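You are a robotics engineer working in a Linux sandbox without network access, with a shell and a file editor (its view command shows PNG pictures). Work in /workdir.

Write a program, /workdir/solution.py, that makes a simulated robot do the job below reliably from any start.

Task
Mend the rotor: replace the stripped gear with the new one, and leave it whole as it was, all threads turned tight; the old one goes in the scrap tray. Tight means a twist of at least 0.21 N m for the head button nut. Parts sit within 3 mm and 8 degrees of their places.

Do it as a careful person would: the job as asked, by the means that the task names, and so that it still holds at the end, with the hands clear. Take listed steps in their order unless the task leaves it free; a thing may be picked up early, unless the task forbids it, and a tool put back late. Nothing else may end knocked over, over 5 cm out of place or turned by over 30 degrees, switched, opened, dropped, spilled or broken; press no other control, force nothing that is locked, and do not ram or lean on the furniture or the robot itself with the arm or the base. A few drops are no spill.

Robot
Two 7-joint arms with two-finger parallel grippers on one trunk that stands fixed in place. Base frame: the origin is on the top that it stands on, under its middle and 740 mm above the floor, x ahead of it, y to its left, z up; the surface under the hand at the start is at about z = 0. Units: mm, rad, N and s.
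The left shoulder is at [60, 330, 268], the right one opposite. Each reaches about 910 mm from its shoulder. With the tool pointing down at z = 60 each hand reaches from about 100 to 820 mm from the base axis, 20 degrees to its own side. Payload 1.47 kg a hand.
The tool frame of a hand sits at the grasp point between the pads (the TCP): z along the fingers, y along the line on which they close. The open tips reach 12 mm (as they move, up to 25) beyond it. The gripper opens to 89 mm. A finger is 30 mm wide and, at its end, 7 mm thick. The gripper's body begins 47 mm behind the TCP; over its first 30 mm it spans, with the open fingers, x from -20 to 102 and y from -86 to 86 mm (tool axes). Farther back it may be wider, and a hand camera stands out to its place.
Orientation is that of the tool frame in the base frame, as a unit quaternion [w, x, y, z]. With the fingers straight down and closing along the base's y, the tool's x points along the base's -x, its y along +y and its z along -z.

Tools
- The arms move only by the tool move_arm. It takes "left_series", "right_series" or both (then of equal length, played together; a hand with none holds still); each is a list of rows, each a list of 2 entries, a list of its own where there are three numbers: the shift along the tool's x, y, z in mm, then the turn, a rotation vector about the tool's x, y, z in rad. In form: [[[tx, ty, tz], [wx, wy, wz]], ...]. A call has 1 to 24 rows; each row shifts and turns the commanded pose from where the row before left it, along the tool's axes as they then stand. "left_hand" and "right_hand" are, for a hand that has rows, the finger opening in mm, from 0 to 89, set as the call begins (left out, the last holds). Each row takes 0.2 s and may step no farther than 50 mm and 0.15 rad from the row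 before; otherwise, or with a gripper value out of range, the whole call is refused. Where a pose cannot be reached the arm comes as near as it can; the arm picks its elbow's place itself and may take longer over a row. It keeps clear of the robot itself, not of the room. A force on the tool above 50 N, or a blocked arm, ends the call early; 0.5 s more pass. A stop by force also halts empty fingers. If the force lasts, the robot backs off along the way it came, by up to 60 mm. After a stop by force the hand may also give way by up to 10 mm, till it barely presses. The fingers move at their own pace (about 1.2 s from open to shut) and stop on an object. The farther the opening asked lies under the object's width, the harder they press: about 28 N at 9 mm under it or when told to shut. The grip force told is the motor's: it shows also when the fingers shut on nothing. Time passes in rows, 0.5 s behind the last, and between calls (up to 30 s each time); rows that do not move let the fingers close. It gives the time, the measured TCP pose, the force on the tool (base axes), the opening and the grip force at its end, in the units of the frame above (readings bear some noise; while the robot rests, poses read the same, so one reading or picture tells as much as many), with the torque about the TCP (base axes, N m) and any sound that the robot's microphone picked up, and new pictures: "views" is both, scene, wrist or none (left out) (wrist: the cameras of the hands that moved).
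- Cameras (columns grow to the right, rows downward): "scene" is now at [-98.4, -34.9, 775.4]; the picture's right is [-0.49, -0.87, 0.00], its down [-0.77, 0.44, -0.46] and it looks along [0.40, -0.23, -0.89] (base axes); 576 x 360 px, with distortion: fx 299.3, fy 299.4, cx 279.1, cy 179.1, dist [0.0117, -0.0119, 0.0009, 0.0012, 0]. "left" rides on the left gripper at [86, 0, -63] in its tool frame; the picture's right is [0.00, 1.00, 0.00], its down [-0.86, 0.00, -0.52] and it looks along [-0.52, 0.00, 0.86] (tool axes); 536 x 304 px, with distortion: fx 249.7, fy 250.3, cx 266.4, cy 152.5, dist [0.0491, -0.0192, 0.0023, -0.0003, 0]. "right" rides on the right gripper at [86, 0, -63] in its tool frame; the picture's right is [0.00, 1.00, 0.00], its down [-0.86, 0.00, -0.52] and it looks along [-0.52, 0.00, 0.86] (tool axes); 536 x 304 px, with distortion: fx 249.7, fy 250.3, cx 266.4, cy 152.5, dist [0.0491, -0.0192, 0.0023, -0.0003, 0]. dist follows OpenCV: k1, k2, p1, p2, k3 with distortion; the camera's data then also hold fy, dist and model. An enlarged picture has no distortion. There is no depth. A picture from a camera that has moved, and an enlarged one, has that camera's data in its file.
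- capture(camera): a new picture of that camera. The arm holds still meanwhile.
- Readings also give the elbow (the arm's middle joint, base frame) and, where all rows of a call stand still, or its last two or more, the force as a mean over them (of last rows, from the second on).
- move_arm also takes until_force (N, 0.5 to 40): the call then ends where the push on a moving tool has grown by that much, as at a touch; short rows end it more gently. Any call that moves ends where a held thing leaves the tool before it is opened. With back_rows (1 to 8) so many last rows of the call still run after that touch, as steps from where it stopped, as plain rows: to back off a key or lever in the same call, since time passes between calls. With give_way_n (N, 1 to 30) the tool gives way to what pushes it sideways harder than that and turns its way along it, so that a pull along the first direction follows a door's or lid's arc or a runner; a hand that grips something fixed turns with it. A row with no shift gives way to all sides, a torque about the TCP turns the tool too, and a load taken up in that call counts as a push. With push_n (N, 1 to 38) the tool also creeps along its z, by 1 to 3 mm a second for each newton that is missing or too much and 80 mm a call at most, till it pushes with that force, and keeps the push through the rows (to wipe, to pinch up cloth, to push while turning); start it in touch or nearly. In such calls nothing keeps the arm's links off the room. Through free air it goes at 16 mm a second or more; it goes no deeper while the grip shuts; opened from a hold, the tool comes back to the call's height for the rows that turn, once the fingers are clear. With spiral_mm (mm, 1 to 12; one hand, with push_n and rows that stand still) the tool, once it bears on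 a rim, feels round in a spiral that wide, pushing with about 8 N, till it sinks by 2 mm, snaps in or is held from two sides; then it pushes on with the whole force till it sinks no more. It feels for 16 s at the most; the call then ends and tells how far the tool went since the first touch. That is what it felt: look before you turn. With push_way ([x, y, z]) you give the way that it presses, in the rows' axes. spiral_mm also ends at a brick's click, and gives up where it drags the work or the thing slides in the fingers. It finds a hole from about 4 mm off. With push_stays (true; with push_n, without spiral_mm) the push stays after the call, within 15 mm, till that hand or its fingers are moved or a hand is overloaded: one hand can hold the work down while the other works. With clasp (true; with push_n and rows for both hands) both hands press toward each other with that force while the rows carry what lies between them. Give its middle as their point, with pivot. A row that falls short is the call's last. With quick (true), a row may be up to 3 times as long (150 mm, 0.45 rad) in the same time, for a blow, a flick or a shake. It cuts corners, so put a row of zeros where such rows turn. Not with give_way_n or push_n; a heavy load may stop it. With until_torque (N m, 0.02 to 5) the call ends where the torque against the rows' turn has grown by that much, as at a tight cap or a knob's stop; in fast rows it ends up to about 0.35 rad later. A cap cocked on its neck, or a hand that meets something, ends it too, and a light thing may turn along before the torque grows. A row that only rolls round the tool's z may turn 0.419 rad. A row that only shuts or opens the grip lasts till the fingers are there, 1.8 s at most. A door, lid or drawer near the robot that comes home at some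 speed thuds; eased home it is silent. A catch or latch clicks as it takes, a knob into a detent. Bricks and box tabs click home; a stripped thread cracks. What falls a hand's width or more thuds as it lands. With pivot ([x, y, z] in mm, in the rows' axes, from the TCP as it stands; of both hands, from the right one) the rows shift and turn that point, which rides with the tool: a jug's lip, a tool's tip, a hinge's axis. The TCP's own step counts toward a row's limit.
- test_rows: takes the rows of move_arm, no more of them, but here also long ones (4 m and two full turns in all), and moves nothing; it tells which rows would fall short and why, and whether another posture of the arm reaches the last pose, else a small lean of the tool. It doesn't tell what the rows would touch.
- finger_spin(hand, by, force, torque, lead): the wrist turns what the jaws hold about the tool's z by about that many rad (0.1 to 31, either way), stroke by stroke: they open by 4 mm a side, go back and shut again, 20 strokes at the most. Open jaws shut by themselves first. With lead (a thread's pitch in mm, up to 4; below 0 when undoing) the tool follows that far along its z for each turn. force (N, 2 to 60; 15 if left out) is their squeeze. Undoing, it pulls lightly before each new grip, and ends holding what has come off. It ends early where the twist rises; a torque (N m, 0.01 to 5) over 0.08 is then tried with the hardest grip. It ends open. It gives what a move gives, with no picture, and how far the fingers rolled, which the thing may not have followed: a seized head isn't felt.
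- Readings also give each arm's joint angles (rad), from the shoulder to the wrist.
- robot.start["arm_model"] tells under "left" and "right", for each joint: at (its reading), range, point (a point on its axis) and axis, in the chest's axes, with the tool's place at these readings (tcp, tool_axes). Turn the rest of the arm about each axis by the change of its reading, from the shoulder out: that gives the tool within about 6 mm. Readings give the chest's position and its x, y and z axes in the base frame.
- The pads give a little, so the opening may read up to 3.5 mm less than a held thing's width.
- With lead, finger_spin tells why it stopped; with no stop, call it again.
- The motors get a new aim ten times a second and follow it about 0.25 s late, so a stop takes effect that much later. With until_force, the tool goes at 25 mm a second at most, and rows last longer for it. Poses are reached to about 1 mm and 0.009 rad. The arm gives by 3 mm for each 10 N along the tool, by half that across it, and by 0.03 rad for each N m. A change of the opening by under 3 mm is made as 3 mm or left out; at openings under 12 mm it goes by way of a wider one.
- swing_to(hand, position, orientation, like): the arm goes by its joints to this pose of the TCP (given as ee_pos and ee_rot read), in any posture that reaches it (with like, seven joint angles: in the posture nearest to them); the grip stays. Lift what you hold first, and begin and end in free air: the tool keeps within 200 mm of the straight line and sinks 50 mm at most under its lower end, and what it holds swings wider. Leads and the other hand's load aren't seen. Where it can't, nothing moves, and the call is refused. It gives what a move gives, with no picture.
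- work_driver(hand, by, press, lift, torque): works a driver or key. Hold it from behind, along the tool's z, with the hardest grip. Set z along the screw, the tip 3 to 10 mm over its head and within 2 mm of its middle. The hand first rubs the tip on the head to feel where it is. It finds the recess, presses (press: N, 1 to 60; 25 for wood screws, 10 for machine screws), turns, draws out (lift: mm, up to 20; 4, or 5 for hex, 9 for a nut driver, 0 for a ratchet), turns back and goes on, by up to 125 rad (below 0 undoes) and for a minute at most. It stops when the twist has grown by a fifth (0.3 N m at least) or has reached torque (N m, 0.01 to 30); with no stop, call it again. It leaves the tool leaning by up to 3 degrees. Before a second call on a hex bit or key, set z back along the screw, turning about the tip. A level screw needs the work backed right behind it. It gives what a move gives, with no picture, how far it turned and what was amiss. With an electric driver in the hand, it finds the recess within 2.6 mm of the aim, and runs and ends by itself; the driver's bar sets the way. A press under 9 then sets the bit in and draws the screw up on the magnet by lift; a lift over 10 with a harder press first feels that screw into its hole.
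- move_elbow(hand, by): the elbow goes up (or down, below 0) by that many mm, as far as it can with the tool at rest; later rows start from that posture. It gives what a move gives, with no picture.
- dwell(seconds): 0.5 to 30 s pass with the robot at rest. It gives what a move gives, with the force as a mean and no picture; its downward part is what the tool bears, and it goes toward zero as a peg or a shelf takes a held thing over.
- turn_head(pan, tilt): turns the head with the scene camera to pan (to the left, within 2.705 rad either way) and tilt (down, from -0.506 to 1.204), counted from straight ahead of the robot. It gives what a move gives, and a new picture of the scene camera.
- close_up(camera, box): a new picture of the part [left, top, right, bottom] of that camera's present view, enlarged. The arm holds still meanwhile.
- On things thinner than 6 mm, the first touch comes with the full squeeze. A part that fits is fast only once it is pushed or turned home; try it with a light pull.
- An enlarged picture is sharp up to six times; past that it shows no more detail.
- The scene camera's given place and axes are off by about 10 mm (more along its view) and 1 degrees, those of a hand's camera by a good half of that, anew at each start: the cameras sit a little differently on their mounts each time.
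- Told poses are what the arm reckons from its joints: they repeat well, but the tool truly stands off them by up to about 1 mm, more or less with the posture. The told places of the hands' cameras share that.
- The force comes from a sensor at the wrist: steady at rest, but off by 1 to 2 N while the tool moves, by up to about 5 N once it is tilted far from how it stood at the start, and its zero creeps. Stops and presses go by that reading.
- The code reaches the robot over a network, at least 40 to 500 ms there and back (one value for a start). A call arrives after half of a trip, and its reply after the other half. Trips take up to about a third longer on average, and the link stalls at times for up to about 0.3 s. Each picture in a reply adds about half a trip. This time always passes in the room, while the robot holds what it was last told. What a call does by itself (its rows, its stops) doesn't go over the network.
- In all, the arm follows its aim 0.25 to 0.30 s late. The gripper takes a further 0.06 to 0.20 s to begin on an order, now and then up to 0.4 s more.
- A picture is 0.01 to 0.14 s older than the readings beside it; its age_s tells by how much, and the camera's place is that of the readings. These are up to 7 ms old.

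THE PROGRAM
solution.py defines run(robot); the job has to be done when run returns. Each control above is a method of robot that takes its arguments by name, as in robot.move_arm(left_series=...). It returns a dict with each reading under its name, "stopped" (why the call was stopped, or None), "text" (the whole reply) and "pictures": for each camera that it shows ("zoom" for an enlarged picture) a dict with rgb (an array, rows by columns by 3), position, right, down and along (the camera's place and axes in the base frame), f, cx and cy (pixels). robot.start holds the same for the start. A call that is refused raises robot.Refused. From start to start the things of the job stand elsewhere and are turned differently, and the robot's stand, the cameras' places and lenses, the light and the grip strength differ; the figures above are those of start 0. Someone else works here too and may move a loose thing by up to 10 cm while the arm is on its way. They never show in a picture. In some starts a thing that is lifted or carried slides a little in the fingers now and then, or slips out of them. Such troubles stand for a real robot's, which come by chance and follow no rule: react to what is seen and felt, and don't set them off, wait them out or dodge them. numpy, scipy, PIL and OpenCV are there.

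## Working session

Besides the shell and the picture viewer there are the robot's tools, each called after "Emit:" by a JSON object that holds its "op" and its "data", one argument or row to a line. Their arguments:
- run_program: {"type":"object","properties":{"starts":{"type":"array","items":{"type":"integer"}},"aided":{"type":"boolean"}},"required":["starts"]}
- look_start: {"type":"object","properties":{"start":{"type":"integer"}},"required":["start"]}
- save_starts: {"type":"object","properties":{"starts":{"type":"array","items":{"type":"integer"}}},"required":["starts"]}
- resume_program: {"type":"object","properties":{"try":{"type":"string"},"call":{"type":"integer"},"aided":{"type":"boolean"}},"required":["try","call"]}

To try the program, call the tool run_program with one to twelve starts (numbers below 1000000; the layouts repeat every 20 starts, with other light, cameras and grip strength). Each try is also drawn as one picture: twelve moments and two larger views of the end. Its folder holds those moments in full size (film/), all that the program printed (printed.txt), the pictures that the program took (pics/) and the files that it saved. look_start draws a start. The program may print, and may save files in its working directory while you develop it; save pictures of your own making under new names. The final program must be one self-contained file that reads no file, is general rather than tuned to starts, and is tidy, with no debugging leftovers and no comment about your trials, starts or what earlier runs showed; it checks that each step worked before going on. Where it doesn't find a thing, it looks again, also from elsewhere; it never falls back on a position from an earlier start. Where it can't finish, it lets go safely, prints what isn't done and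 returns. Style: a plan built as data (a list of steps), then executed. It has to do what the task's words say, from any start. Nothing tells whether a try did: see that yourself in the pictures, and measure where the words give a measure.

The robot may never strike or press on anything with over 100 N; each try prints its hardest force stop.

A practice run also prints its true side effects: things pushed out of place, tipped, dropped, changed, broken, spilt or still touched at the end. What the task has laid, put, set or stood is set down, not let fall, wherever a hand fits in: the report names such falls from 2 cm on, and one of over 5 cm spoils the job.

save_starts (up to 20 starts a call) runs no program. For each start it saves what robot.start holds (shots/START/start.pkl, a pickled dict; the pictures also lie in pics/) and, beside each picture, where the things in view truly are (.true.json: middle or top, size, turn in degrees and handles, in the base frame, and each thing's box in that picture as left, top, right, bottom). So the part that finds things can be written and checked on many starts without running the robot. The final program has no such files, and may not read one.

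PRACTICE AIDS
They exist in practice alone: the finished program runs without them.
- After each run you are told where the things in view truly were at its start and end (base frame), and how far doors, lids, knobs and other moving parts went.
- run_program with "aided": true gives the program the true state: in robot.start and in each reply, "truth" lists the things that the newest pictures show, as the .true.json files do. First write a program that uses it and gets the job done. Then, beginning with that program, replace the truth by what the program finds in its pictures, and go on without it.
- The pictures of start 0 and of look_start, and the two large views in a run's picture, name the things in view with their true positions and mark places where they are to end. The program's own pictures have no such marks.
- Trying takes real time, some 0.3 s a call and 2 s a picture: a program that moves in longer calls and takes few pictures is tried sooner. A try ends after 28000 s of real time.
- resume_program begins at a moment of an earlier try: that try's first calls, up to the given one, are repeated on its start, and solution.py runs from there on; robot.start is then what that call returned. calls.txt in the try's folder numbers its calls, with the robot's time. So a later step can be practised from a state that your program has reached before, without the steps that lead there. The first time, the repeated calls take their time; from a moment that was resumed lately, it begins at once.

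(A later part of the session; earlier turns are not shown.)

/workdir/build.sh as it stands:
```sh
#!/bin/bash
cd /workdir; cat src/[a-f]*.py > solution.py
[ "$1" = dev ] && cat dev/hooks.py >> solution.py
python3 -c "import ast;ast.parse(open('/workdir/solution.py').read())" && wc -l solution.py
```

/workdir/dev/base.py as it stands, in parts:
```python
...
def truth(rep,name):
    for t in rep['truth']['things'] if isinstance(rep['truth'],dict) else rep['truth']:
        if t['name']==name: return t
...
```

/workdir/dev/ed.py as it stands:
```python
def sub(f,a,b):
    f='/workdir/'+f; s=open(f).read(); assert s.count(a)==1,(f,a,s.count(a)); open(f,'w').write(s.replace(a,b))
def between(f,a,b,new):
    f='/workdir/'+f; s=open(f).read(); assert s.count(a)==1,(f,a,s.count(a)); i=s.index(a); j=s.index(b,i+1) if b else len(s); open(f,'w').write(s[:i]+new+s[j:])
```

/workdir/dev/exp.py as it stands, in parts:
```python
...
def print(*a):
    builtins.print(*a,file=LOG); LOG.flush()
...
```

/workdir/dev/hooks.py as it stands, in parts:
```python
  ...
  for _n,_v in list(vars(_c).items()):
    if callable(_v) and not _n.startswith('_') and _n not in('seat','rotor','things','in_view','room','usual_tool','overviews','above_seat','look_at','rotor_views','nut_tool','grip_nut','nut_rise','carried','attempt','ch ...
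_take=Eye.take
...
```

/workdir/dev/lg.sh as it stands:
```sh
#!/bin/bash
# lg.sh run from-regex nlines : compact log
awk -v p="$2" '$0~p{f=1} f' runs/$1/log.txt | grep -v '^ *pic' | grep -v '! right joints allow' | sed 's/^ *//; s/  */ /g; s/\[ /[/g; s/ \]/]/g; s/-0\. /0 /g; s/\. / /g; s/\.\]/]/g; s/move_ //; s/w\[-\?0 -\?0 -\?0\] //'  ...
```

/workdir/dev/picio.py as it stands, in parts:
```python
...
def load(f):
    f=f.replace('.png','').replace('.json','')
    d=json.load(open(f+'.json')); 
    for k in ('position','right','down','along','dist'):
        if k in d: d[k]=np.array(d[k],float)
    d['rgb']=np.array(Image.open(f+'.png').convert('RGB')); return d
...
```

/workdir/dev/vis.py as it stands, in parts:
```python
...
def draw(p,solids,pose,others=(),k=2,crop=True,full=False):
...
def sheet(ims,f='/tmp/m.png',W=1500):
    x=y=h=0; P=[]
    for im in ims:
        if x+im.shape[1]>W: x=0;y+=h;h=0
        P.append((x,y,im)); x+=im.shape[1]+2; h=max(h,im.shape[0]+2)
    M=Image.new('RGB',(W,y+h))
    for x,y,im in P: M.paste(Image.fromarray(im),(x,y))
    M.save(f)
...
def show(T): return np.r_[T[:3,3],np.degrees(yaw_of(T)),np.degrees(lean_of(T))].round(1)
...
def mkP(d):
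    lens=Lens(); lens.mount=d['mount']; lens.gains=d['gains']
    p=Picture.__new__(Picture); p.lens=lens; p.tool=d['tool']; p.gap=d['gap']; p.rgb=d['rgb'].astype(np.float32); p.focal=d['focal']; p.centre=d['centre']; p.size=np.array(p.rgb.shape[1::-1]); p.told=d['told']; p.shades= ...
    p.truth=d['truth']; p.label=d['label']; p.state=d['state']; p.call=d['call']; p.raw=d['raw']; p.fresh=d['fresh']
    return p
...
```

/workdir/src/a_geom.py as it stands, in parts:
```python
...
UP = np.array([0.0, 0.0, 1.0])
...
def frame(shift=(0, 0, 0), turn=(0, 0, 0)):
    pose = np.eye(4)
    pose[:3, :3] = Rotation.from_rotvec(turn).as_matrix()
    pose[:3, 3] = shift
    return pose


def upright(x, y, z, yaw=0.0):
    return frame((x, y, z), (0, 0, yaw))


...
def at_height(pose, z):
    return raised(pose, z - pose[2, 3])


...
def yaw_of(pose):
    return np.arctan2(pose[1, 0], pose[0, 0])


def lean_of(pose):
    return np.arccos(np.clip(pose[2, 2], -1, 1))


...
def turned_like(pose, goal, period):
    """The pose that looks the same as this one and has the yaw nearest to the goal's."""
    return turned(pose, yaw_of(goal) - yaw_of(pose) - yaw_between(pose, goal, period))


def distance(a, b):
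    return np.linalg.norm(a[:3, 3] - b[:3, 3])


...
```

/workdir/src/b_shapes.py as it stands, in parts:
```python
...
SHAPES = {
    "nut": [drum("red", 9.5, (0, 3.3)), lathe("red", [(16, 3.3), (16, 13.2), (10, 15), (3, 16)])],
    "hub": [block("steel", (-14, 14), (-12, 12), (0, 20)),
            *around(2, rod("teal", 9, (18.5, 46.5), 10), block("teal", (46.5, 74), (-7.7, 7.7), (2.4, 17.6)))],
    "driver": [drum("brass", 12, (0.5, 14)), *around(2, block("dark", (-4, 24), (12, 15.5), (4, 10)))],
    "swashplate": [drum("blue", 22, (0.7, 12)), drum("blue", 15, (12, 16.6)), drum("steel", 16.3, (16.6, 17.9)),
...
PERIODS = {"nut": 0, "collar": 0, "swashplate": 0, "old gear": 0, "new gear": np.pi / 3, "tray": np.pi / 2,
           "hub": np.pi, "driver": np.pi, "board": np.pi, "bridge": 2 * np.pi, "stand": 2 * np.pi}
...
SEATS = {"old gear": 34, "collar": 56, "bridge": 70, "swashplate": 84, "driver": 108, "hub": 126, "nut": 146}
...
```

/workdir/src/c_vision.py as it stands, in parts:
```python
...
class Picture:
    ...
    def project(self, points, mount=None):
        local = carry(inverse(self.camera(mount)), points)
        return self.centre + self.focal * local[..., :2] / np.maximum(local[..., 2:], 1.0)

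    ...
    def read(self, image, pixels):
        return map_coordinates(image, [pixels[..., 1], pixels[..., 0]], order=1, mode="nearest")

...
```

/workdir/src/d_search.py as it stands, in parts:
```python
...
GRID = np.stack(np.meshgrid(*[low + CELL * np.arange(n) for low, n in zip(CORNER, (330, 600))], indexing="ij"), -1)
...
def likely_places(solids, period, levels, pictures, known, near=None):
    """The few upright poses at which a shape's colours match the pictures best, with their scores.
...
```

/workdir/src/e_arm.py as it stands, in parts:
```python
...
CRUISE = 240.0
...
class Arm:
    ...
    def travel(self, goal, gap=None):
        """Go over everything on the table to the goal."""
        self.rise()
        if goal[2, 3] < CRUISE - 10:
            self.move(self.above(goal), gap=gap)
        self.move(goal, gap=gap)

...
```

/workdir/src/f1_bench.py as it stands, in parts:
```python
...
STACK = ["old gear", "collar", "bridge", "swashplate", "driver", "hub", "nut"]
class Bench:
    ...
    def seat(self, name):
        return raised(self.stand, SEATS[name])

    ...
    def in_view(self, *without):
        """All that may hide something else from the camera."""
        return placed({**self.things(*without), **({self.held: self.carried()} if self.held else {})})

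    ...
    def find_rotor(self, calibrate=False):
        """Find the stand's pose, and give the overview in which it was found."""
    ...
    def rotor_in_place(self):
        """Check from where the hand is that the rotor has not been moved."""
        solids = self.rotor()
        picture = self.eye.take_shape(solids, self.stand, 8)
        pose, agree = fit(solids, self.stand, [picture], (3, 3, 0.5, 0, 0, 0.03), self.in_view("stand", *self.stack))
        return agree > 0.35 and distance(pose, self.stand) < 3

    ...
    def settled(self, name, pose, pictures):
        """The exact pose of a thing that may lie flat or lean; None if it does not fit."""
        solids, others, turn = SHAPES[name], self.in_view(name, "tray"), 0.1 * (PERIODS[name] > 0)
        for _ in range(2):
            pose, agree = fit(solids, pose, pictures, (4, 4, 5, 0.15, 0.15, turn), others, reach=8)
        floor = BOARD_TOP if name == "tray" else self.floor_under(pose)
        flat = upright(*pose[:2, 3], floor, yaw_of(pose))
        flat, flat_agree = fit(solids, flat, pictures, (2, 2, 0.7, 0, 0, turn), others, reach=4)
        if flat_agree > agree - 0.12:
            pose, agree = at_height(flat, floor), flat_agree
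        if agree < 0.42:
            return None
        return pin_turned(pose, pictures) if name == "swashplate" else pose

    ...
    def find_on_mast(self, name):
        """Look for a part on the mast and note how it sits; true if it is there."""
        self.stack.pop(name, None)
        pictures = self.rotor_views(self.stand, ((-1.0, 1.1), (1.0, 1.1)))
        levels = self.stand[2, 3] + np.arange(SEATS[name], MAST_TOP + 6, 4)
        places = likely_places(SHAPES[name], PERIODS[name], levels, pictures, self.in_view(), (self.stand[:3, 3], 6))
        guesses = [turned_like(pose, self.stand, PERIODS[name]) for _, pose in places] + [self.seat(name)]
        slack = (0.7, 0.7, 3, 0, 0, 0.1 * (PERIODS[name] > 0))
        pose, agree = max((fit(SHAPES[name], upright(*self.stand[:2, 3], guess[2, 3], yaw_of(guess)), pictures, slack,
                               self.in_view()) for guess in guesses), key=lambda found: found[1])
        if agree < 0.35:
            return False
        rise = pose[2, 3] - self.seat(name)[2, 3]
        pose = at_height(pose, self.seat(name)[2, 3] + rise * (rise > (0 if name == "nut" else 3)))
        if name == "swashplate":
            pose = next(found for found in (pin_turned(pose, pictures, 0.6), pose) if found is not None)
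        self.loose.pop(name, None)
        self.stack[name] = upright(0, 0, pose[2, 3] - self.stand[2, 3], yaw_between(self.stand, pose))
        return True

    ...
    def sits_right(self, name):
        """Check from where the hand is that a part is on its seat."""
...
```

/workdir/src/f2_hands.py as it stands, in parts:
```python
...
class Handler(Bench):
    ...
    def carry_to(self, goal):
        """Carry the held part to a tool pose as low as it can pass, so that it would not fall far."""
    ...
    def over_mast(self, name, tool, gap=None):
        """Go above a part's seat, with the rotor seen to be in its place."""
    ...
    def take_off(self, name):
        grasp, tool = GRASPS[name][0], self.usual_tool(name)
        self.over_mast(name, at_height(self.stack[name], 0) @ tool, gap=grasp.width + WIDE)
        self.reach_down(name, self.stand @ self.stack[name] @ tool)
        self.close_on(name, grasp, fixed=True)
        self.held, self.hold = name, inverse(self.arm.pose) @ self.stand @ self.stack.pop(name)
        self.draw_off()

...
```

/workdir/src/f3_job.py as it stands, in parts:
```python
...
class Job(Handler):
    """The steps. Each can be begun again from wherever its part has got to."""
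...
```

```bash
cd /workdir; cat > /tmp/e.py <<'E'
import sys; sys.path.insert(0,'/workdir/dev')
from ed import *
between('src/f2_hands.py','    def over_mast(','    def take_off(','''    def over_mast(self, name, tool, gap=None):
        """Go above a part's seat, with the rotor seen to be in its place."""
        if self.held:
            self.carry_to(at_height(self.seat(name) @ tool, CRUISE))
        else:
            self.arm.travel(at_height(self.seat(name) @ tool, CRUISE), gap)
        if not self.rotor_in_place():
            self.find_rotor()
            self.arm.travel(at_height(self.seat(name) @ tool, CRUISE), gap)

''')
E
python3 /tmp/e.py && ./build.sh dev
cat > dev/off.py <<'E'
exec(open('/workdir/dev/vis.py').read())
for _f in sorted(glob.glob('/workdir/src/[e-f]*_*.py')): exec(compile(open(_f).read(),_f,'exec'))
import types,copy
def bench(pics):
    p=pics[-1]; b=Job.__new__(Job); b.__dict__.update(copy.deepcopy(p.state)); b.failed=[]; b.clutter=np.zeros(GRID.shape[:2],bool)
    a=Arm.__new__(Arm); a.side='right'; a.shoulder=np.array([60.,-330]); a.pose=a.aim=p.tool; a.gap=p.gap; a.squeezing=True; b.arm=a
    for q in pics: q.lens=p.lens
    b.eye=types.SimpleNamespace(take_shape=lambda *a:p,lens=p.lens); b.rotor_views=lambda *a:pics
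    return b
def groups(prefixes,label,n):
    for run in sorted(os.listdir('/workdir/runs')):
        if not run.startswith(prefixes): continue
        g=[]
        for f in sorted(glob.glob(f'/workdir/runs/{run}/p[0-9]*.pkl')):
            d=pickle.load(open(f,'rb'))
            if d['label'][-1:]!=[label]: g=[]; continue
            p=mkP(d); p.run=run; p.n=int(f[-7:-4]); g.append(p)
            if len(g)==n: yield g; g=[]
def nearest(p,names):
    return min(names,key=lambda n:np.linalg.norm(p.project(p.state['loose'][n][:3,3]+8*UP)-p.size/2))
E
cat > /tmp/a.py <<'E'
exec(open('/workdir/dev/off.py').read())
_fit=fit; last=[]
def fit(*a,**k):
    r=_fit(*a,**k); last.append(round(r[1],2)); return r
seen=set()
for g in groups(('017','018'),'find_on_mast',2):
    st=g[0].state; out=[]
    n=next((n for n in STACK+['new gear'] if n not in st['stack'] and n!='old gear' and (n!='new gear')),None)
    if 'old gear' not in st['stack'] and 'new gear' not in st['stack']: n='new gear'
    key=(g[0].run,n)
    if key in seen: continue
    seen.add(key)
    b=bench(g); last.clear(); r=b.find_on_mast(n); T=g[0].truth[n]; on=np.hypot(*(T[:2,3]-st['stand'][:2,3]))<4
    print(g[0].run,n,'true',on,T[2,3]-9-SEATS[n],'found',r,(show(b.stack[n])[2]-SEATS[n]).round(1) if r else '',show(b.stack[n])[3] if r else '',[float(x) for x in last])
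for g in groups(('017','018'),'mount',1):
    st=g[0].state; n=list(st['stack'])[-1]
    if n=='swashplate': b=bench(g); last.clear(); print(b.sits_right(n),float(last[0]),end='; ')
E
python3 /tmp/a.py
```

```text
1536 solution.py
017_start0 driver true False -108.0 found False   [0.1, 0.1]
017_start0 nut true True 0.0 found True 0.0 0.0 [0.87, 0.88]
017_start5 driver true False -108.0 found False   [0.11]
017_start5 swashplate true True 0.0 found True 4.9 0.3 [0.48, 0.48]
017_start5 nut true True 0.0 found True 0.3 0.0 [0.74, 0.68]
017_start7 nut true True 0.0 found True 0.2 0.0 [0.86, 0.82]
018_start1 collar true True 0.0 found True 0.0 0.0 [0.4, 0.4]
018_start1 nut true True 0.0 found True 0.0 0.0 [0.88, 0.86]
018_start11 bridge true False -70.0 found False   [0.0]
018_start11 nut true False -155.0 found False   [0.0]
018_start13 nut true True 0.0 found True 1.0 0.0 [0.81, 0.82]
018_start14 collar true False -56.0 found False   [0.0]
018_start16 collar true True 0.0 found False   [0.32]
018_start17 bridge true False -70.0 found False   [0.0]
018_start17 hub true False -135.0 found False   [0.0]
018_start19 nut true True 0.0 found True 0.0 0.0 [0.72, 0.7]
018_start2 nut true True 0.0 found True 0.0 0.0 [0.89, 0.9]
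018_start3 nut true True 0.0 found True 0.3 0.0 [0.85, 0.8]
018_start6 bridge true True 0.0 found True 0.0 1.1 [0.93]
018_start6 nut true True 0.0 found True 0.6 0.0 [0.8, 0.69]
018_start9 collar true True 0.0 found True 0.0 0.0 [0.39]
True 0.81; True 0.83; True 0.84; True 0.88; True 0.84; True 0.82; True 0.85; True 0.84; True 0.82; True 0.85; True 0.81; 
```

```bash
cd /workdir; cat > /tmp/b.py <<'E'
exec(open('/workdir/dev/off.py').read())
_fit=fit; last=[]
def fit(*a,**k):
    r=_fit(*a,**k); last.append(r); return r
from collections import defaultdict
R=defaultdict(list)
for g in groups(('017','018'),'locate',2):
    b=bench(g); n=nearest(g[0],b.loose); T=g[1].truth[n]; tilt=g[1].raw[n]['tilt']
    if distance(T,b.loose[n])>20 or tilt>20: continue
    last.clear(); pose=b.settled(n,frame((1,-1,1))@upright(*T[:3,3],yaw_of(T)),g)
    if pose is None: print(g[0].run,n,'none',[round(x[1],2) for x in last]); continue
    R[n,tilt>2].append([last[1][1],last[2][1],last[2][1]-last[1][1],np.hypot(*(pose-T)[:2,3]),(pose-T)[2,3],np.degrees(lean_of(pose))-tilt])
for k,v in R.items():
    v=np.array(v); print(k,len(v),'mean',v.mean(0).round(2),'min',v.min(0).round(2),'max',v.max(0).round(2))
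E
python3 /tmp/b.py
```

```text
('tray', False) 57 mean [ 0.9   0.9  -0.    0.63  0.    0.02] min [ 0.73  0.76 -0.14  0.03  0.    0.  ] max [1.   1.   0.07 2.06 0.01 1.11]
('new gear', False) 8 mean [ 0.87  0.86 -0.    0.67  0.    0.  ] min [ 0.85  0.85 -0.01  0.25  0.    0.  ] max [0.89 0.89 0.01 0.95 0.   0.  ]
('collar', False) 18 mean [ 0.6   0.57 -0.04  0.45  0.    0.  ] min [ 0.56  0.55 -0.09  0.26  0.    0.  ] max [0.65 0.62 0.   1.02 0.   0.  ]
('bridge', False) 20 mean [ 0.81  0.76 -0.05  0.59 -0.02  0.34] min [ 0.72  0.66 -0.12  0.13 -0.45  0.  ] max [0.88 0.82 0.   1.23 0.   6.88]
('swashplate', False) 11 mean [ 0.91  0.89 -0.02  0.66  0.    0.  ] min [ 0.87  0.82 -0.05  0.32  0.    0.  ] max [ 0.92  0.91 -0.01  1.19  0.    0.  ]
('driver', False) 13 mean [ 0.67  0.67 -0.    0.74  0.    0.  ] min [ 0.62  0.61 -0.02  0.4   0.    0.  ] max [0.72 0.72 0.01 1.6  0.   0.  ]
('hub', False) 11 mean [ 0.88  0.88 -0.    0.6   0.    0.  ] min [ 0.86  0.85 -0.01  0.21  0.    0.  ] max [0.91 0.91 0.   1.03 0.   0.  ]
('nut', False) 11 mean [ 0.89  0.87 -0.02  0.88  0.    0.  ] min [ 0.86  0.8  -0.08  0.39  0.    0.  ] max [0.98 0.99 0.01 1.46 0.   0.  ]
('old gear', False) 2 mean [ 0.64  0.58 -0.06  0.65  0.    0.  ] min [ 0.62  0.55 -0.07  0.59  0.    0.  ] max [ 0.65  0.62 -0.04  0.7   0.    0.  ]
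('new gear', True) 5 mean [ 0.88  0.42 -0.46  1.77  8.71 -0.6 ] min [ 0.87  0.38 -0.5   1.32  6.81 -0.71] max [ 0.91  0.45 -0.43  2.4  10.88 -0.25]
```

```bash
cd /workdir; cat > /tmp/a.py <<'E'
exec(open('/workdir/dev/off.py').read())
ims=[]
for g in groups(('017_start5',),'find_on_mast',2):
    if g[0].call not in (151,164): continue
    b=bench(g); b.stack.pop('swashplate',None); n='swashplate'
    for sl,reach in (((.7,.7,3,0,0,0),6),((.7,.7,3,0,0,0),3),((.7,.7,.3,0,0,0),3)):
        pose,a=fit(SHAPES[n],b.seat(n),g,sl,b.in_view(),reach=reach); print(show(pose),a,show(b.seat(n)),b.loose.keys(), show(b.loose.get(n,np.eye(4))))
    for p in g: ims.append(draw(p,SHAPES[n],pose,b.in_view(),k=4))
sheet(ims)
E
python3 /tmp/a.py
```

```text
[ 270.9 -179.1   97.5  -73.4    0. ] 0.48333333333333334 [ 270.9 -178.7   92.5  -73.4    0. ] dict_keys(['tray', 'new gear', 'nut', 'hub', 'driver', 'swashplate']) [ 270.6 -179.2  118.9  -73.4    0.2]
[ 270.9 -179.1   97.5  -73.4    0. ] 0.5 [ 270.9 -178.7   92.5  -73.4    0. ] dict_keys(['tray', 'new gear', 'nut', 'hub', 'driver', 'swashplate']) [ 270.6 -179.2  118.9  -73.4    0.2]
[ 270.5 -178.7   92.6  -73.4    0. ] 0.22580645161290322 [ 270.9 -178.7   92.5  -73.4    0. ] dict_keys(['tray', 'new gear', 'nut', 'hub', 'driver', 'swashplate']) [ 270.6 -179.2  118.9  -73.4    0.2]
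[ 270.7 -178.8   94.3  -73.4    0. ] 0.6412556053811659 [ 270.9 -178.7   92.5  -73.4    0. ] dict_keys(['tray', 'new gear', 'nut', 'hub', 'driver']) [0. 0. 0. 0. 0.]
[ 270.7 -178.8   94.3  -73.4    0. ] 0.6412556053811659 [ 270.9 -178.7   92.5  -73.4    0. ] dict_keys(['tray', 'new gear', 'nut', 'hub', 'driver']) [0. 0. 0. 0. 0.]
[ 270.4 -178.9   92.9  -73.4    0. ] 0.5636363636363636 [ 270.9 -178.7   92.5  -73.4    0. ] dict_keys(['tray', 'new gear', 'nut', 'hub', 'driver']) [0. 0. 0. 0. 0.]
```

```bash
cd /workdir; cat > /tmp/e.py <<'E'
import sys; sys.path.insert(0,'/workdir/dev')
from ed import *
between('src/f1_bench.py','        places = likely_places(SHAPES[name], PERIODS[name], levels, pictures, self.in_view(), (self','        rise = pose[2, 3]','''        solids, others = SHAPES[name], self.in_view(name)
        places = likely_places(solids, PERIODS[name], levels, pictures, others, (self.stand[:3, 3], 6))
        guesses = [turned_like(pose, self.stand, PERIODS[name]) for _, pose in places] + [self.seat(name)]
        guesses = [upright(*self.stand[:2, 3], guess[2, 3], yaw_of(guess)) for guess in guesses]
        slack = (0.7, 0.7, 3, 0, 0, 0.1 * (PERIODS[name] > 0))
        pose, agree = max((fit(solids, guess, pictures, slack, others) for guess in guesses), key=lambda found: found[1])
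        if agree < 0.24:
            return False
''')
sub('src/f1_bench.py','flat_agree > agree - 0.12','flat_agree > agree - 0.2')
E
python3 /tmp/e.py && ./build.sh dev; sed -i "s/'on_its_seat')/'on_its_seat','serves','ranked_grasps','floor_under')/" dev/hooks.py; ./build.sh dev
```

```text
1537 solution.py
1537 solution.py
```

```bash
cd /workdir; grep -c "left the tool" runs/01[3-8]*/log.txt | tr '\n' ' ' | sed 's/runs\///g; s/\/log.txt//g'
```

```text
013_start0:0 013_start1:0 013_start3:0 013_start4:0 014_start0:0 015_start0:0 015_start1:0 015_start3:0 015_start4:0 016_start1:0 016_start10:0 016_start11:1 016_start12:0 016_start2:0 016_start3:0 016_start4:0 016_start5:1 016_start6:1 016_start7:0 016_start8:0 016_start9:0 017_start0:0 017_start5:2 017_start7:0 018_start1:0 018_start11:8 018_start13:0 018_start14:0 018_start15:0 018_start16:1 018_start17:8 018_start19:0 018_start2:0 018_start3:0 018_start6:1 018_start9:1 
```

Emit:
{"op": "run_program", "data": {
  "starts": [5,6,9,11,14,15,16,17],
  "aided": true
}}

```text
start 5: the program ran to its end; ended at 836 s after 394 calls; force stops 0; side effects: none; picture: runs/021_start5/film.png
truly, at the start (base frame, mm): mast stand middle [271.0, -179.0, 88.0], turned -74.0 degrees; tail drive gear middle [271.0, -179.0, 39.0], turned -74.0 degrees; new gear middle [149.0, 24.0, 20.0], turned 99.0 degrees; bearing bridge middle [283.0, -175.0, 96.0], turned -74.0 degrees; swashplate middle [282.0, -175.0, 105.0], turned -74.0 degrees; swash driver middle [271.0, -179.0, 124.0], turned -74.0 degrees; rotor hub middle [271.0, -179.0, 145.0], turned -74.0 degrees; head button nut middle [271.0, -179.0, 163.0], turned -74.0 degrees; stripped gear middle [271.0, -179.0, 54.0], turned -74.0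 degrees; scrap top [315.0, -402.0, 13.0], turned -89.0 degrees; scrap tray middle [315.0, -402.0, 22.0], turned -89.0 degrees; rotor leaflet middle [544.0, -122.0, 133.0], turned -91.0 degrees; grey kit board middle [280.0, -143.0, 11.0], turned -89.0 degrees
truly, at the end (base frame, mm): mast stand middle [271.0, -179.0, 88.0], turned -74.0 degrees; tail drive gear middle [271.0, -179.0, 39.0], turned -77.0 degrees; new gear middle [271.0, -179.0, 54.0], turned 46.0 degrees; bearing bridge middle [283.0, -175.0, 96.0], turned -74.0 degrees; swashplate middle [283.0, -175.0, 105.0], turned -74.0 degrees; swash driver middle [175.0, -130.0, 16.0], turned 149.0 degrees; rotor hub middle [383.0, 56.0, 19.0], turned -90.0 degrees; head button nut middle [377.0, 164.0, 17.0], turned -30.0 degrees; stripped gear middle [315.0, -404.0, 24.0], turned -137.0 degrees; scrap top [316.0, -402.0, 13.0], turned -89.0 degrees; grey kit board middle [280.0, -143.0, 11.0], turned -89.0 degrees; rotor leaflet middle [544.0, -122.0, 133.0], turned -91.0 degrees; scrap tray middle [316.0, -402.0, 22.0], turned -89.0 degrees; field tray middle [95.0, 530.0, 15.0], turned 0.0 degrees
mount driver: stopped in row 22 (right hand): the held thing left the tool; the commanded pose is now the measured one
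mount driver: the fingers met something beside the driver
mount driver: the fingers met something beside the driver
mount driver: the fingers met something beside the driver
mount driver: the fingers met something beside the driver
mount driver: the fingers met something beside the driver
Not done: mount driver; mount hub; start_thread nut; screw_down nut; tighten nut; inspect.
t 835.7 calls 394 pics 111

start 6: the program ran to its end; ended at 821 s after 455 calls; force stops 0; side effects: none; picture: runs/021_start6/film.png
truly, at the start (base frame, mm): mast stand middle [304.0, -150.0, 88.0], turned -94.0 degrees; tail drive gear middle [304.0, -150.0, 39.0], turned -94.0 degrees; new gear middle [144.0, 58.0, 19.0], turned 94.0 degrees; bearing bridge middle [316.0, -151.0, 96.0], turned -94.0 degrees; swashplate middle [316.0, -151.0, 105.0], turned -94.0 degrees; swash driver middle [304.0, -150.0, 124.0], turned -94.0 degrees; rotor hub middle [304.0, -150.0, 145.0], turned -94.0 degrees; head button nut middle [304.0, -150.0, 163.0], turned -94.0 degrees; stripped gear middle [304.0, -150.0, 54.0], turned -94.0 degrees; scrap top [320.0, -400.0, 13.0], turned -90.0 degrees; scrap tray middle [320.0, -400.0, 22.0], turned -90.0 degrees; grey kit board middle [290.0, -140.0, 11.0], turned -90.0 degrees; rotor leaflet middle [554.0, -221.0, 133.0], turned -88.0 degrees
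truly, at the end (base frame, mm): mast stand middle [304.0, -150.0, 88.0], turned -94.0 degrees; tail drive gear middle [304.0, -150.0, 39.0], turned -94.0 degrees; new gear middle [304.0, -150.0, 54.0], turned 86.0 degrees; bearing bridge middle [316.0, -151.0, 96.0], turned -94.0 degrees; swashplate middle [315.0, -151.0, 105.0], turned -94.0 degrees; swash driver middle [304.0, -150.0, 124.0], turned -94.0 degrees; rotor hub middle [304.0, -150.0, 145.0], turned -94.0 degrees; head button nut middle [304.0, -150.0, 163.0], turned 32.0 degrees; stripped gear middle [321.0, -401.0, 24.0], turned -138.0 degrees; scrap top [320.0, -400.0, 13.0], turned -90.0 degrees; scrap tray middle [320.0, -400.0, 22.0], turned -90.0 degrees; rotor leaflet middle [554.0, -221.0, 133.0], turned -88.0 degrees; grey kit board middle [290.0, -140.0, 11.0], turned -90.0 degrees
set_aside collar: the collar has slipped from the fingers
start_thread nut: stopped in row 5 (right hand): the held thing left the tool; the commanded pose is now the measured one
The nut is tight at 0.31 N m.
The rotor is mended.
t 821.3 calls 455 pics 106

start 9: the program ran to its end; ended at 882 s after 449 calls; force stops 0; side effects: none; picture: runs/021_start9/film.png
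truly, at the start (base frame, mm): mast stand middle [294.0, -157.0, 88.0], turned -76.0 degrees; tail drive gear middle [294.0, -157.0, 39.0], turned -76.0 degrees; new gear middle [144.0, 51.0, 20.0], turned -123.0 degrees; bearing bridge middle [306.0, -154.0, 96.0], turned -76.0 degrees; swashplate middle [305.0, -154.0, 105.0], turned -76.0 degrees; swash driver middle [294.0, -157.0, 124.0], turned -76.0 degrees; rotor hub middle [294.0, -157.0, 145.0], turned -76.0 degrees; head button nut middle [294.0, -157.0, 163.0], turned -76.0 degrees; stripped gear middle [294.0, -157.0, 54.0], turned -76.0 degrees; scrap top [311.0, -402.0, 13.0], turned -90.0 degrees; scrap tray middle [311.0, -402.0, 22.0], turned -90.0 degrees; rotor leaflet middle [550.0, -193.0, 133.0], turned -90.0 degrees
truly, at the end (base frame, mm): mast stand middle [294.0, -157.0, 88.0], turned -76.0 degrees; tail drive gear middle [294.0, -157.0, 39.0], turned -80.0 degrees; new gear middle [294.0, -157.0, 54.0], turned -135.0 degrees; bearing bridge middle [306.0, -154.0, 96.0], turned -76.0 degrees; swashplate middle [306.0, -154.0, 105.0], turned -76.0 degrees; swash driver middle [294.0, -158.0, 124.0], turned -76.0 degrees; rotor hub middle [295.0, -157.0, 145.0], turned -76.0 degrees; head button nut middle [294.0, -157.0, 163.0], turned 22.0 degrees; stripped gear middle [311.0, -401.0, 24.0], turned -135.0 degrees; scrap top [311.0, -402.0, 13.0], turned -90.0 degrees; scrap tray middle [311.0, -402.0, 22.0], turned -90.0 degrees; rotor leaflet middle [550.0, -193.0, 133.0], turned -90.0 degrees; grey kit board middle [283.0, -142.0, 11.0], turned -90.0 degrees
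mount new gear: stopped in row 6 (right hand): the held thing left the tool; the commanded pose is now the measured one
The nut is tight at 0.31 N m.
The rotor is mended.
t 882.1 calls 449 pics 101

start 11: the program ran to its end; ended at 864 s after 437 calls; force stops 0; side effects: none; picture: runs/021_start11/film.png
truly, at the start (base frame, mm): mast stand middle [305.0, -140.0, 88.0], turned -85.0 degrees; tail drive gear middle [305.0, -140.0, 39.0], turned -85.0 degrees; new gear middle [140.0, 61.0, 19.0], turned 170.0 degrees; bearing bridge middle [317.0, -139.0, 96.0], turned -85.0 degrees; swashplate middle [317.0, -139.0, 105.0], turned -85.0 degrees; swash driver middle [305.0, -140.0, 124.0], turned -85.0 degrees; rotor hub middle [305.0, -140.0, 145.0], turned -85.0 degrees; head button nut middle [305.0, -140.0, 163.0], turned -85.0 degrees; stripped gear middle [305.0, -140.0, 54.0], turned -85.0 degrees; scrap top [320.0, -400.0, 13.0], turned -90.0 degrees; scrap tray middle [320.0, -400.0, 22.0], turned -90.0 degrees; rotor leaflet middle [557.0, -134.0, 133.0], turned -90.0 degrees; grey kit board middle [290.0, -140.0, 11.0], turned -90.0 degrees
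truly, at the end (base frame, mm): mast stand middle [305.0, -139.0, 88.0], turned -85.0 degrees; tail drive gear middle [305.0, -139.0, 39.0], turned -86.0 degrees; new gear middle [304.0, -139.0, 54.0], turned 154.0 degrees; bearing bridge middle [317.0, -139.0, 96.0], turned -85.0 degrees; swashplate middle [316.0, -138.0, 105.0], turned -85.0 degrees; swash driver middle [305.0, -139.0, 124.0], turned -86.0 degrees; rotor hub middle [305.0, -139.0, 145.0], turned -86.0 degrees; head button nut middle [305.0, -139.0, 163.0], turned 31.0 degrees; stripped gear middle [321.0, -399.0, 24.0], turned -131.0 degrees; scrap top [320.0, -400.0, 13.0], turned -90.0 degrees; scrap tray middle [320.0, -400.0, 22.0], turned -90.0 degrees; rotor leaflet middle [557.0, -134.0, 133.0], turned -90.0 degrees; grey kit board middle [290.0, -140.0, 11.0], turned -90.0 degrees
start_thread nut: stopped in row 8 (right hand): the held thing left the tool; the commanded pose is now the measured one
The nut is tight at 0.31 N m.
The rotor is mended.
t 863.6 calls 437 pics 101

start 14: the program ran to its end; ended at 896 s after 411 calls; force stops 0; side effects: none; picture: runs/021_start14/film.png
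truly, at the start (base frame, mm): mast stand middle [293.0, -175.0, 88.0], turned -125.0 degrees; tail drive gear middle [293.0, -175.0, 39.0], turned -125.0 degrees; new gear middle [162.0, 47.0, 20.0], turned -120.0 degrees; bearing bridge middle [303.0, -183.0, 96.0], turned -125.0 degrees; swashplate middle [303.0, -182.0, 105.0], turned -125.0 degrees; swash driver middle [293.0, -175.0, 124.0], turned -125.0 degrees; rotor hub middle [293.0, -175.0, 145.0], turned -125.0 degrees; head button nut middle [293.0, -175.0, 163.0], turned -125.0 degrees; stripped gear middle [293.0, -175.0, 54.0], turned -125.0 degrees; scrap top [316.0, -391.0, 13.0], turned -90.0 degrees; scrap tray middle [316.0, -391.0, 22.0], turned -90.0 degrees; grey kit board middle [285.0, -131.0, 11.0], turned -90.0 degrees; rotor leaflet middle [556.0, -161.0, 133.0], turned -90.0 degrees
truly, at the end (base frame, mm): mast stand middle [293.0, -175.0, 88.0], turned -125.0 degrees; tail drive gear middle [293.0, -175.0, 39.0], turned -125.0 degrees; new gear middle [293.0, -175.0, 54.0], turned 174.0 degrees; bearing bridge middle [303.0, -182.0, 96.0], turned -125.0 degrees; swashplate middle [303.0, -182.0, 105.0], turned -126.0 degrees; swash driver middle [293.0, -175.0, 124.0], turned -125.0 degrees; rotor hub middle [293.0, -175.0, 145.0], turned -125.0 degrees; head button nut middle [293.0, -175.0, 163.0], turned -22.0 degrees; stripped gear middle [316.0, -390.0, 24.0], turned -135.0 degrees; scrap top [316.0, -391.0, 13.0], turned -90.0 degrees; scrap tray middle [316.0, -391.0, 22.0], turned -90.0 degrees; rotor leaflet middle [556.0, -161.0, 133.0], turned -90.0 degrees; grey kit board middle [285.0, -131.0, 11.0], turned -90.0 degrees
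The nut is tight at 0.34 N m.
The rotor is mended.
t 895.4 calls 411 pics 91

start 15: the program ran to its end; ended at 1053 s after 517 calls; force stops 0; side effects: none; picture: runs/021_start15/film.png
truly, at the start (base frame, mm): mast stand middle [265.0, -186.0, 88.0], turned -79.0 degrees; tail drive gear middle [265.0, -186.0, 39.0], turned -79.0 degrees; new gear middle [155.0, 25.0, 20.0], turned -13.0 degrees; bearing bridge middle [278.0, -183.0, 96.0], turned -79.0 degrees; swashplate middle [277.0, -183.0, 105.0], turned -79.0 degrees; swash driver middle [265.0, -186.0, 124.0], turned -79.0 degrees; rotor hub middle [265.0, -186.0, 145.0], turned -79.0 degrees; head button nut middle [265.0, -186.0, 163.0], turned -79.0 degrees; stripped gear middle [265.0, -186.0, 54.0], turned -79.0 degrees; scrap top [320.0, -400.0, 13.0], turned -90.0 degrees; rotor leaflet middle [556.0, -108.0, 133.0], turned -91.0 degrees; grey kit board middle [290.0, -140.0, 11.0], turned -90.0 degrees; scrap tray middle [320.0, -400.0, 22.0], turned -90.0 degrees
truly, at the end (base frame, mm): mast stand middle [265.0, -186.0, 88.0], turned -78.0 degrees; tail drive gear middle [265.0, -187.0, 39.0], turned -78.0 degrees; new gear middle [265.0, -187.0, 54.0], turned -19.0 degrees; bearing bridge middle [277.0, -184.0, 96.0], turned -78.0 degrees; swashplate middle [276.0, -184.0, 105.0], turned -78.0 degrees; swash driver middle [265.0, -186.0, 124.0], turned -79.0 degrees; rotor hub middle [265.0, -187.0, 145.0], turned -80.0 degrees; head button nut middle [265.0, -186.0, 163.0], turned -36.0 degrees; stripped gear middle [320.0, -400.0, 24.0], turned -134.0 degrees; scrap top [321.0, -401.0, 13.0], turned -90.0 degrees; scrap tray middle [321.0, -401.0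, 22.0], turned -90.0 degrees; grey kit board middle [291.0, -141.0, 11.0], turned -90.0 degrees; rotor leaflet middle [556.0, -108.0, 133.0], turned -91.0 degrees
mount hub: the rotor is nowhere to be seen
The nut is tight at 0.32 N m.
The rotor is mended.
t 1053.0 calls 517 pics 122

start 16: the program ran to its end; ended at 802 s after 421 calls; force stops 0; side effects: none; picture: runs/021_start16/film.png
truly, at the start (base frame, mm): mast stand middle [265.0, -180.0, 88.0], turned -116.0 degrees; tail drive gear middle [265.0, -180.0, 39.0], turned -116.0 degrees; new gear middle [158.0, 93.0, 20.0], turned 73.0 degrees; bearing bridge middle [276.0, -186.0, 96.0], turned -116.0 degrees; swashplate middle [275.0, -186.0, 105.0], turned -116.0 degrees; swash driver middle [265.0, -180.0, 124.0], turned -116.0 degrees; rotor hub middle [265.0, -180.0, 145.0], turned -116.0 degrees; head button nut middle [265.0, -180.0, 163.0], turned -116.0 degrees; stripped gear middle [265.0, -180.0, 54.0], turned -116.0 degrees; scrap top [320.0, -400.0, 13.0], turned -90.0 degrees; rotor leaflet middle [554.0, -208.0, 133.0], turned -90.0 degrees; grey kit board middle [290.0, -140.0, 11.0], turned -90.0 degrees; scrap tray middle [320.0, -400.0, 22.0], turned -90.0 degrees
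truly, at the end (base frame, mm): mast stand middle [264.0, -180.0, 88.0], turned -116.0 degrees; tail drive gear middle [264.0, -180.0, 39.0], turned -119.0 degrees; new gear middle [265.0, -180.0, 54.0], turned 4.0 degrees; bearing bridge middle [276.0, -186.0, 96.0], turned -116.0 degrees; swashplate middle [275.0, -185.0, 105.0], turned -116.0 degrees; swash driver middle [264.0, -180.0, 124.0], turned -116.0 degrees; rotor hub middle [265.0, -180.0, 145.0], turned -116.0 degrees; head button nut middle [264.0, -180.0, 163.0], turned -18.0 degrees; stripped gear middle [319.0, -400.0, 24.0], turned -135.0 degrees; scrap top [320.0, -400.0, 13.0], turned -90.0 degrees; scrap tray middle [320.0, -400.0, 22.0], turned -90.0 degrees; rotor leaflet middle [554.0, -208.0, 133.0], turned -90.0 degrees; grey kit board middle [290.0, -140.0, 11.0], turned -90.0 degrees
The nut is tight at 0.32 N m.
The rotor is mended.
t 801.6 calls 421 pics 93

start 17: the program ran to its end; ended at 811 s after 469 calls; force stops 0; side effects: none; picture: runs/021_start17/film.png
truly, at the start (base frame, mm): mast stand middle [247.0, -186.0, 88.0], turned -108.0 degrees; tail drive gear middle [247.0, -186.0, 39.0], turned -107.0 degrees; new gear middle [173.0, 76.0, 20.0], turned -121.0 degrees; bearing bridge middle [259.0, -189.0, 96.0], turned -107.0 degrees; swashplate middle [259.0, -189.0, 105.0], turned -107.0 degrees; swash driver middle [247.0, -186.0, 124.0], turned -107.0 degrees; rotor hub middle [247.0, -186.0, 145.0], turned -107.0 degrees; head button nut middle [247.0, -186.0, 163.0], turned -108.0 degrees; stripped gear middle [247.0, -186.0, 54.0], turned -107.0 degrees; scrap top [311.0, -389.0, 13.0], turned -89.0 degrees; rotor leaflet middle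 [548.0, -217.0, 133.0], turned -91.0 degrees; grey kit board middle [276.0, -129.0, 11.0], turned -89.0 degrees; scrap tray middle [311.0, -389.0, 22.0], turned -89.0 degrees
truly, at the end (base frame, mm): mast stand middle [247.0, -185.0, 88.0], turned -108.0 degrees; tail drive gear middle [247.0, -185.0, 39.0], turned -113.0 degrees; new gear middle [247.0, -185.0, 54.0], turned -167.0 degrees; bearing bridge middle [259.0, -189.0, 96.0], turned -108.0 degrees; swashplate middle [259.0, -189.0, 105.0], turned -108.0 degrees; swash driver middle [247.0, -185.0, 124.0], turned -107.0 degrees; rotor hub middle [248.0, -186.0, 145.0], turned -108.0 degrees; head button nut middle [247.0, -185.0, 163.0], turned -26.0 degrees; stripped gear middle [310.0, -389.0, 24.0], turned -134.0 degrees; scrap top [311.0, -389.0, 13.0], turned -89.0 degrees; scrap tray middle [311.0, -389.0, 22.0], turned -89.0 degrees; rotor leaflet middle [548.0, -217.0, 133.0], turned -91.0 degrees; grey kit board middle [276.0, -129.0, 11.0], turned -89.0 degrees
mount new gear: stopped in row 4 (right hand): the held thing left the tool; the commanded pose is now the measured one
mount hub: stopped in row 5 (right hand): the held thing left the tool; the commanded pose is now the measured one
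The nut is tight at 0.30 N m.
The rotor is mended.
t 810.7 calls 469 pics 111
```

```bash
cd /workdir; dev/lg.sh 021_start5 "> carry_to.*\[271.*-17[0-9].*240" 2000 190 > /tmp/l.txt; grep -n "left the tool" /tmp/l.txt | head -1; dev/lg.sh 021_start5 "> mount driver" 400 200 | grep -A70 "> carry_to" | grep -v "spot\|^fit\|RAISED\|close_up" | head -40; dev/lg.sh 021_start5 "> mount driver" 900 150 | grep -A0 "< best_grasp\|< locate\|STOP\|~ " | tail -22; dev/lg.sh 021_start15 "> mount hub" 400 170 | grep -A45 "> rotor_in_place" | grep -v "RAISED\|close_up" | head -36
```

```text
302:#279 t618.5 n22 d[-306.9 -2.6 -184] w[0 0 -0.81] p[271.6, -179.7, 238.6] F[0.9, -0.6, -0.5] Mz0.0 gap20.0/0.0 q7 -1.166 STOP stopped in row 22 (right hand): the held thing left the tool; the
> carry_to [270.9 -178.6 240 106.6 179.7]
#279 t618.5 n22 d[-306.9 -2.6 -184] w[0 0 -0.81] p[271.6, -179.7, 238.6] F[0.9, -0.6, -0.5] Mz0.0 gap20.0/0.0 q7 -1.166 STOP stopped in row 22 (right hand): the held thing left the tool; the commanded
~ driver [187 -185 3 -113] tilt 56
DRIFT driver [16.2 -82.3 207.5] tilt 55 yaw -40
> recover driver
#280 t620.3 n4 d[0 0 0] p[271.6, -179.5, 238.9] F[0.8, -0.5, -0.3] Mz0.0 gap20.0/0.1 q7 -1.166 
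~ driver [175 -130 9 149] tilt 180
DRIFT driver [72.7 -78.1 202.4] tilt 180 yaw 42
> find_on_mast driver
#281 t624.7 n17 d[13.2 27.9 -26.1] w[-0.1 0.06 2.24] p[306.8, -192.3, 266.0] F[0.7, -0.5, -0.5] Mz-0.01 gap20.0/0.0 q7 0.712 
#283 t629.3 n15 d[-4 -54.9 -0.3] w[0.15 0 -1.99] p[268.7, -139.9, 265.1] F[1.1, 0.0, -0.2] Mz0.01 gap20.0/0.1 q7 -0.929 
< find_on_mast False 
> search_for driver
#285 t634.4 n14 d[17.2 -26 -126.3] w[-0.36 0.3 1.58] p[238.4, -129.2, 391.7] F[0.4, -1.0, -1.1] Mz0.04 gap20.0/0.0 q7 0.538 
< search_for [173.9 -131.2 8.9 -109.2 0] err [-1.1 -1.2 -0.1] -78.2
> look_round
#288 t637.3 n1 d[0.1 0 -0] p[238.5, -128.9, 391.6] F[0.3, -0.9, -1.1] Mz0.05 gap20.0/0.0 q7 0.538 
> mount driver
> take_for_mounting driver
> get_hold driver
> pick_up driver
> locate driver
#291 t641.5 n4 d[-72 -6.1 140.8] w[0.04 -0.18 -0.14] p[212.7, -124.7, 235.2] F[0.4, -0.7, -0.6] Mz0.02 gap20.0/0.2 q7 0.457 
#293 t645.8 n13 d[-4 -53.3 -0.8] w[0.35 0 -1.77] p[159.8, -95.0, 235.5] F[1.2, 0.5, -0.3] Mz0.03 gap20.0/0.0 q7 -1.0 
> settled driver [175 -130.6 8 -94.3 0]
--
< best_grasp ([175.3 -130.5 9 -94.4 0],G31,[175.3 -130.5 36.5 85.6 180],39.0) 
--
#324 t698.6 n2 d[0 0 45] {'until_force': 5} p[175.2, -130.7, 49.4] F[0.9, -1.2, 1.5] Mz-0.01 gap39.3/0.2 q7 -0.639 STOP stopped in row 2 (right hand):
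--
< locate [175.1 -130.5 9 -94.2 0] err [0.1 -0.5 0] -63.2
--
< best_grasp ([175.1 -130.5 9 -94.2 0],G24x,[175.1 -130.5 36.8 -69.2 180],32.0) 
--
#347 t746.1 n1 d[0 0 45] {'until_force': 5} p[175.7, -129.8, 49.8] F[1.0, -1.0, 0.8] Mz0.0 gap32.0/0.4 q7 1.861 STOP stopped in row 1 (right hand): th
--
< locate [175.1 -130.4 9 -94.1 0] err [0.1 -0.4 0] -63.1
--
< best_grasp ([175.1 -130.4 9 -94.1 0],G24x,[175.1 -130.4 36.8 150.9 180],38.0) 
--
#370 t786.3 n2 d[0 0.3 45] {'until_force': 5} p[174.8, -130.3, 49.3] F[0.3, -0.9, 1.7] Mz0.01 gap38.0/0.0 q7 -1.276 STOP stopped in row 2 (right hand)
--
< locate [175.2 -130.5 9 -93.8 0] err [0.2 -0.5 0] -62.8
--
< best_grasp ([175.2 -130.5 9 -93.8 0],G24x,[175.2 -130.5 36.8 -48.8 180],32.0) 
--
#391 t830.7 n1 d[0 0 45] {'until_force': 5} p[175.5, -129.6, 49.9] F[0.8, -0.9, 1.6] Mz-0.01 gap32.0/0.0 q7 1.496 STOP stopped in row 1 (right hand): 
> rotor_in_place
fit 30s/1p agree 0.74 d[1 -2.9 -0.1] w[0 0 1.1] -> [264.1 -188 8.5 -77.5 0]
< rotor_in_place False held hub [266.9 -186.4 211.1 -78.6 0.3] err [-0.1 -0.4 0.1] 0.4
> find_rotor
#317 t678.3 n16 d[51.9 -48.7 -147.2] w[-0.33 0.37 1.73] p[238.7, -129.9, 392.2] F[0.2, 0.1, -1.7] Mz0.0 gap24.0/28.0 q7 0.311 
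~ hub [246 -130 339 180] tilt 21
DRIFT hub [-12.8 0.1 23.4] tilt -0 yaw -0
fit 30s/2p agree 0.66 d[0.5 -0.7 -0] w[0 0 -0.3] -> [263.4 -188.7 9 -77.7 0]
fit 30s/2p agree 0.57 d[-0.5 0.8 -0.2] w[0 0 -0.3] -> [263.3 -188.7 8.8 102.4 0]
fit 30s/2p agree 0.28 d[0.2 -11.3 1.3] w[0 0 10.8] -> [285.3 -287.4 10.3 102.5 0]
fit 30s/2p agree 0.31 d[-0.4 11.7 1.3] w[0 0 11.2] -> [285.6 -287.3 10.3 -77.1 0]
fit 30s/2p agree 0.07 d[4.8 -3.1 -0.1] w[0 0 -0.1] -> [365 -361.1 8.9 91.6 0]
fit 30s/2p agree 0.06 d[-3.8 2.2 -0.1] w[0 0 -1.7] -> [364.1 -362.1 8.9 -90 0]
#320 t683.3 n10 d[58 65.9 141.4] w[-0.17 -0.37 0.87] p[294.6, -228.3, 263.5] F[-0.2, 0.0, -2.0] Mz0.0 gap24.0/28.2 q7 0.759 cpu1.3 
~ hub [295 -228 235 128] tilt 0
#322 t686.6 n10 d[42.1 -71.5 17.2] w[-0.16 -0.33 -0.98] p[363.4, -177.9, 238.4] F[-0.2, 0.7, -2.6] Mz0.03 gap24.0/27.6 q7 0.126 
~ hub [359 -179 188 -174] tilt 18
DRIFT hub [11.4 0.7 20.4] tilt -1 yaw -0
#324 t690.0 n10 d[-89.7 -32.3 -26.1] w[-0.02 0.6 -0.69] p[266.6, -185.6, 270.2] F[-0.1, -0.1, -1.5] Mz0.0 gap24.0/27.6 q7 -0.637 
~ hub [271 -181 223 -134] tilt 16
DRIFT hub [-6.9 -0.2 18.4] tilt 0 yaw -0
#326 t693.6 n12 d[31.1 -32.7 11.3] w[0.18 -0.27 -1.28] p[237.6, -145.6, 263.8] F[0.0, 0.4, -2.0] Mz0.01 gap24.0/28.0 q7 -1.522 
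~ hub [237 -145 235 -60] tilt 1
fit 30s/4p agree 0.28 d[-0.7 0.5 -0.4] w[0 0 0.2] -> [263.8 -187.9 8.6 -77.5 0]
fit 30s/4p agree 0.28 d[0 0 -0.4] -> [263.8 -187.9 8.6 -77.5 0]
fit 30s/4p agree 0.23 d[0.1 0 -0.5] -> [263.7 -187.8 8.5 102.5 0]
#328 t699.7 n18 d[246 -33.2 -88] w[-0.4 0.37 2.06] p[323.6, 119.4, 392.0] F[0.2, 0.2, -1.2] Mz0.0 gap24.0/27.9 q7 0.827 cpu1.1 
~ hub [332 119 339 179] tilt 22
DRIFT hub [-12.1 0.3 23.5] tilt 0 yaw -1
fit 30s/2p agree 0.76 d[1.5 -0.4 0.2] -> [264 -187.6 9.2 -77.4 0]
fit 30s/2p agree 0.68 d[-1.7 0.7 -0.3] w[0 0 -0.1] -> [263.7 -187.8 8.7 102.6 0]
fit 30s/2p agree 0.68 d[-1.4 2.5 -0.3] w[0 0 3.3] -> [263.7 -187.8 8.7 102.6 0]
fit 30s/2p agree 0.76 d[1.2 -2.3 0.2] w[0 0 3.3] -> [264 -187.6 9.2 -77.4 0]
fit 30s/2p agree 0.12 d[-1 -3.3 0.4] w[0 0 -7] -> [325.5 -283.4 9.4 0.6 0]
fit 30s/2p agree 0.12 d[1 3.3 0.4] w[0 0 -7] -> [325.5 -283.4 9.4 -179.4 0]
#331 t704.6 n10 d[77.6 319.5 138.5] w[-0.17 -0.37 0.87] p[294.4, -227.3, 263.5] F[-0.2, 0.4, -2.0] Mz0.01 gap24.0/27.9 q7 0.866 cpu1.3 awk: warning: escape sequence `\[' treated as plain `['
```

```bash
cd /workdir; for r in 6 9 11 17; do grep -B3 -A3 "STOP.*left the tool" runs/021_start$r/log.txt | grep -v "RAISED\|^ *[<>]\|^--" | sed 's/^ *//; s/  */ /g' | cut -c1-120; echo; done
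```

```text
#133 t268.3 move_ n4 d[ 76.5 0. 122.4] w[0. 0. 0.] {'until_force': 5} p[309.7, -150.8, 95.3] F[-0.4, 0.7, 0.5] Mz0.05 ga
#134 t271.2 move_ n8 d[0. 0. 0.] w[0. 0. 0.] {'give_way_n': 2, 'right_hand': 10.0} p[309.5, -151.0, 95.4] F[-0.2, 0.6, 0
#135 t276.3 move_ n3 d[-58.5 -0.3 -94.3] w[ 0. -0. 0.] {'until_force': 9} p[309.2, -151.3, 206.0] F[-0.6, 0.6, 0.0] Mz0.
~ collar [ 304. -150. 65. -110.] tilt 0
DRIFT collar [58.5 0.1 93.4] tilt -0 yaw 0
#136 t277.7 move_ n4 d[0. 0. 0.] w[0. 0. 0.] {'give_way_n': 1} p[309.3, -151.3, 205.9] F[-0.5, 0.7, 0.2] Mz0.04 gap10.3/
#339 t624.9 move_ n23 d[-259.4 -129.6 -181.2] w[-0. -0. -1.58] p[361.8, 94.0, 80.1] F[-0.6, 0.8, 0.3] Mz0.0 gap20.4/0.0 
~ nut [373. 136. 9. -31.] tilt 0
DRIFT nut [42.6 3.8 41.3] tilt -0 yaw -0

#190 t407.5 move_ n21 d[ -37.1 248.5 -179.4] w[0.12 0. 0.19] p[150.2, 54.2, 198.4] F[0.2, 0.5, -0.2] Mz0.04 gap16.0/0.1 
! heard: thud
~ new gear [ 134. 50. -3. -125.] tilt 9
DRIFT new gear [ 76. -3.6 143.2] tilt 9 yaw -2

#320 t636.0 move_ n23 d[-249.1 -128. -181.7] w[ 0. 0. -1.61] p[346.3, 36.6, 80.0] F[0.0, 0.3, -0.6] Mz0.01 gap20.5/0.2 q
~ nut [356. 78. 9. -18.] tilt 0
DRIFT nut [39.2 16.2 41.2] tilt -0 yaw -0

#188 t377.4 move_ n20 d[ -59.1 266.3 -165.7] w[0.43 0. 0.69] p[188.2, 40.7, 89.2] F[-0.4, 0.4, -0.5] Mz0.02 gap16.0/0.0 
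~ new gear [ 174. 76. 9. -125.] tilt 0
DRIFT new gear [ 27.3 -38.1 31.5] tilt -0 yaw 2
#331 t581.5 move_ n21 d[-261.5 -101.8 -182.7] w[ 0. -0. 0.31] p[356.8, 12.2, 79.3] F[0.3, 0.3, -0.3] Mz0.0 gap12.9/0.0 q
~ hub [324. 50. 9. -94.] tilt 180
DRIFT hub [ 35.8 -34.9 41.6] tilt 180 yaw -1
```

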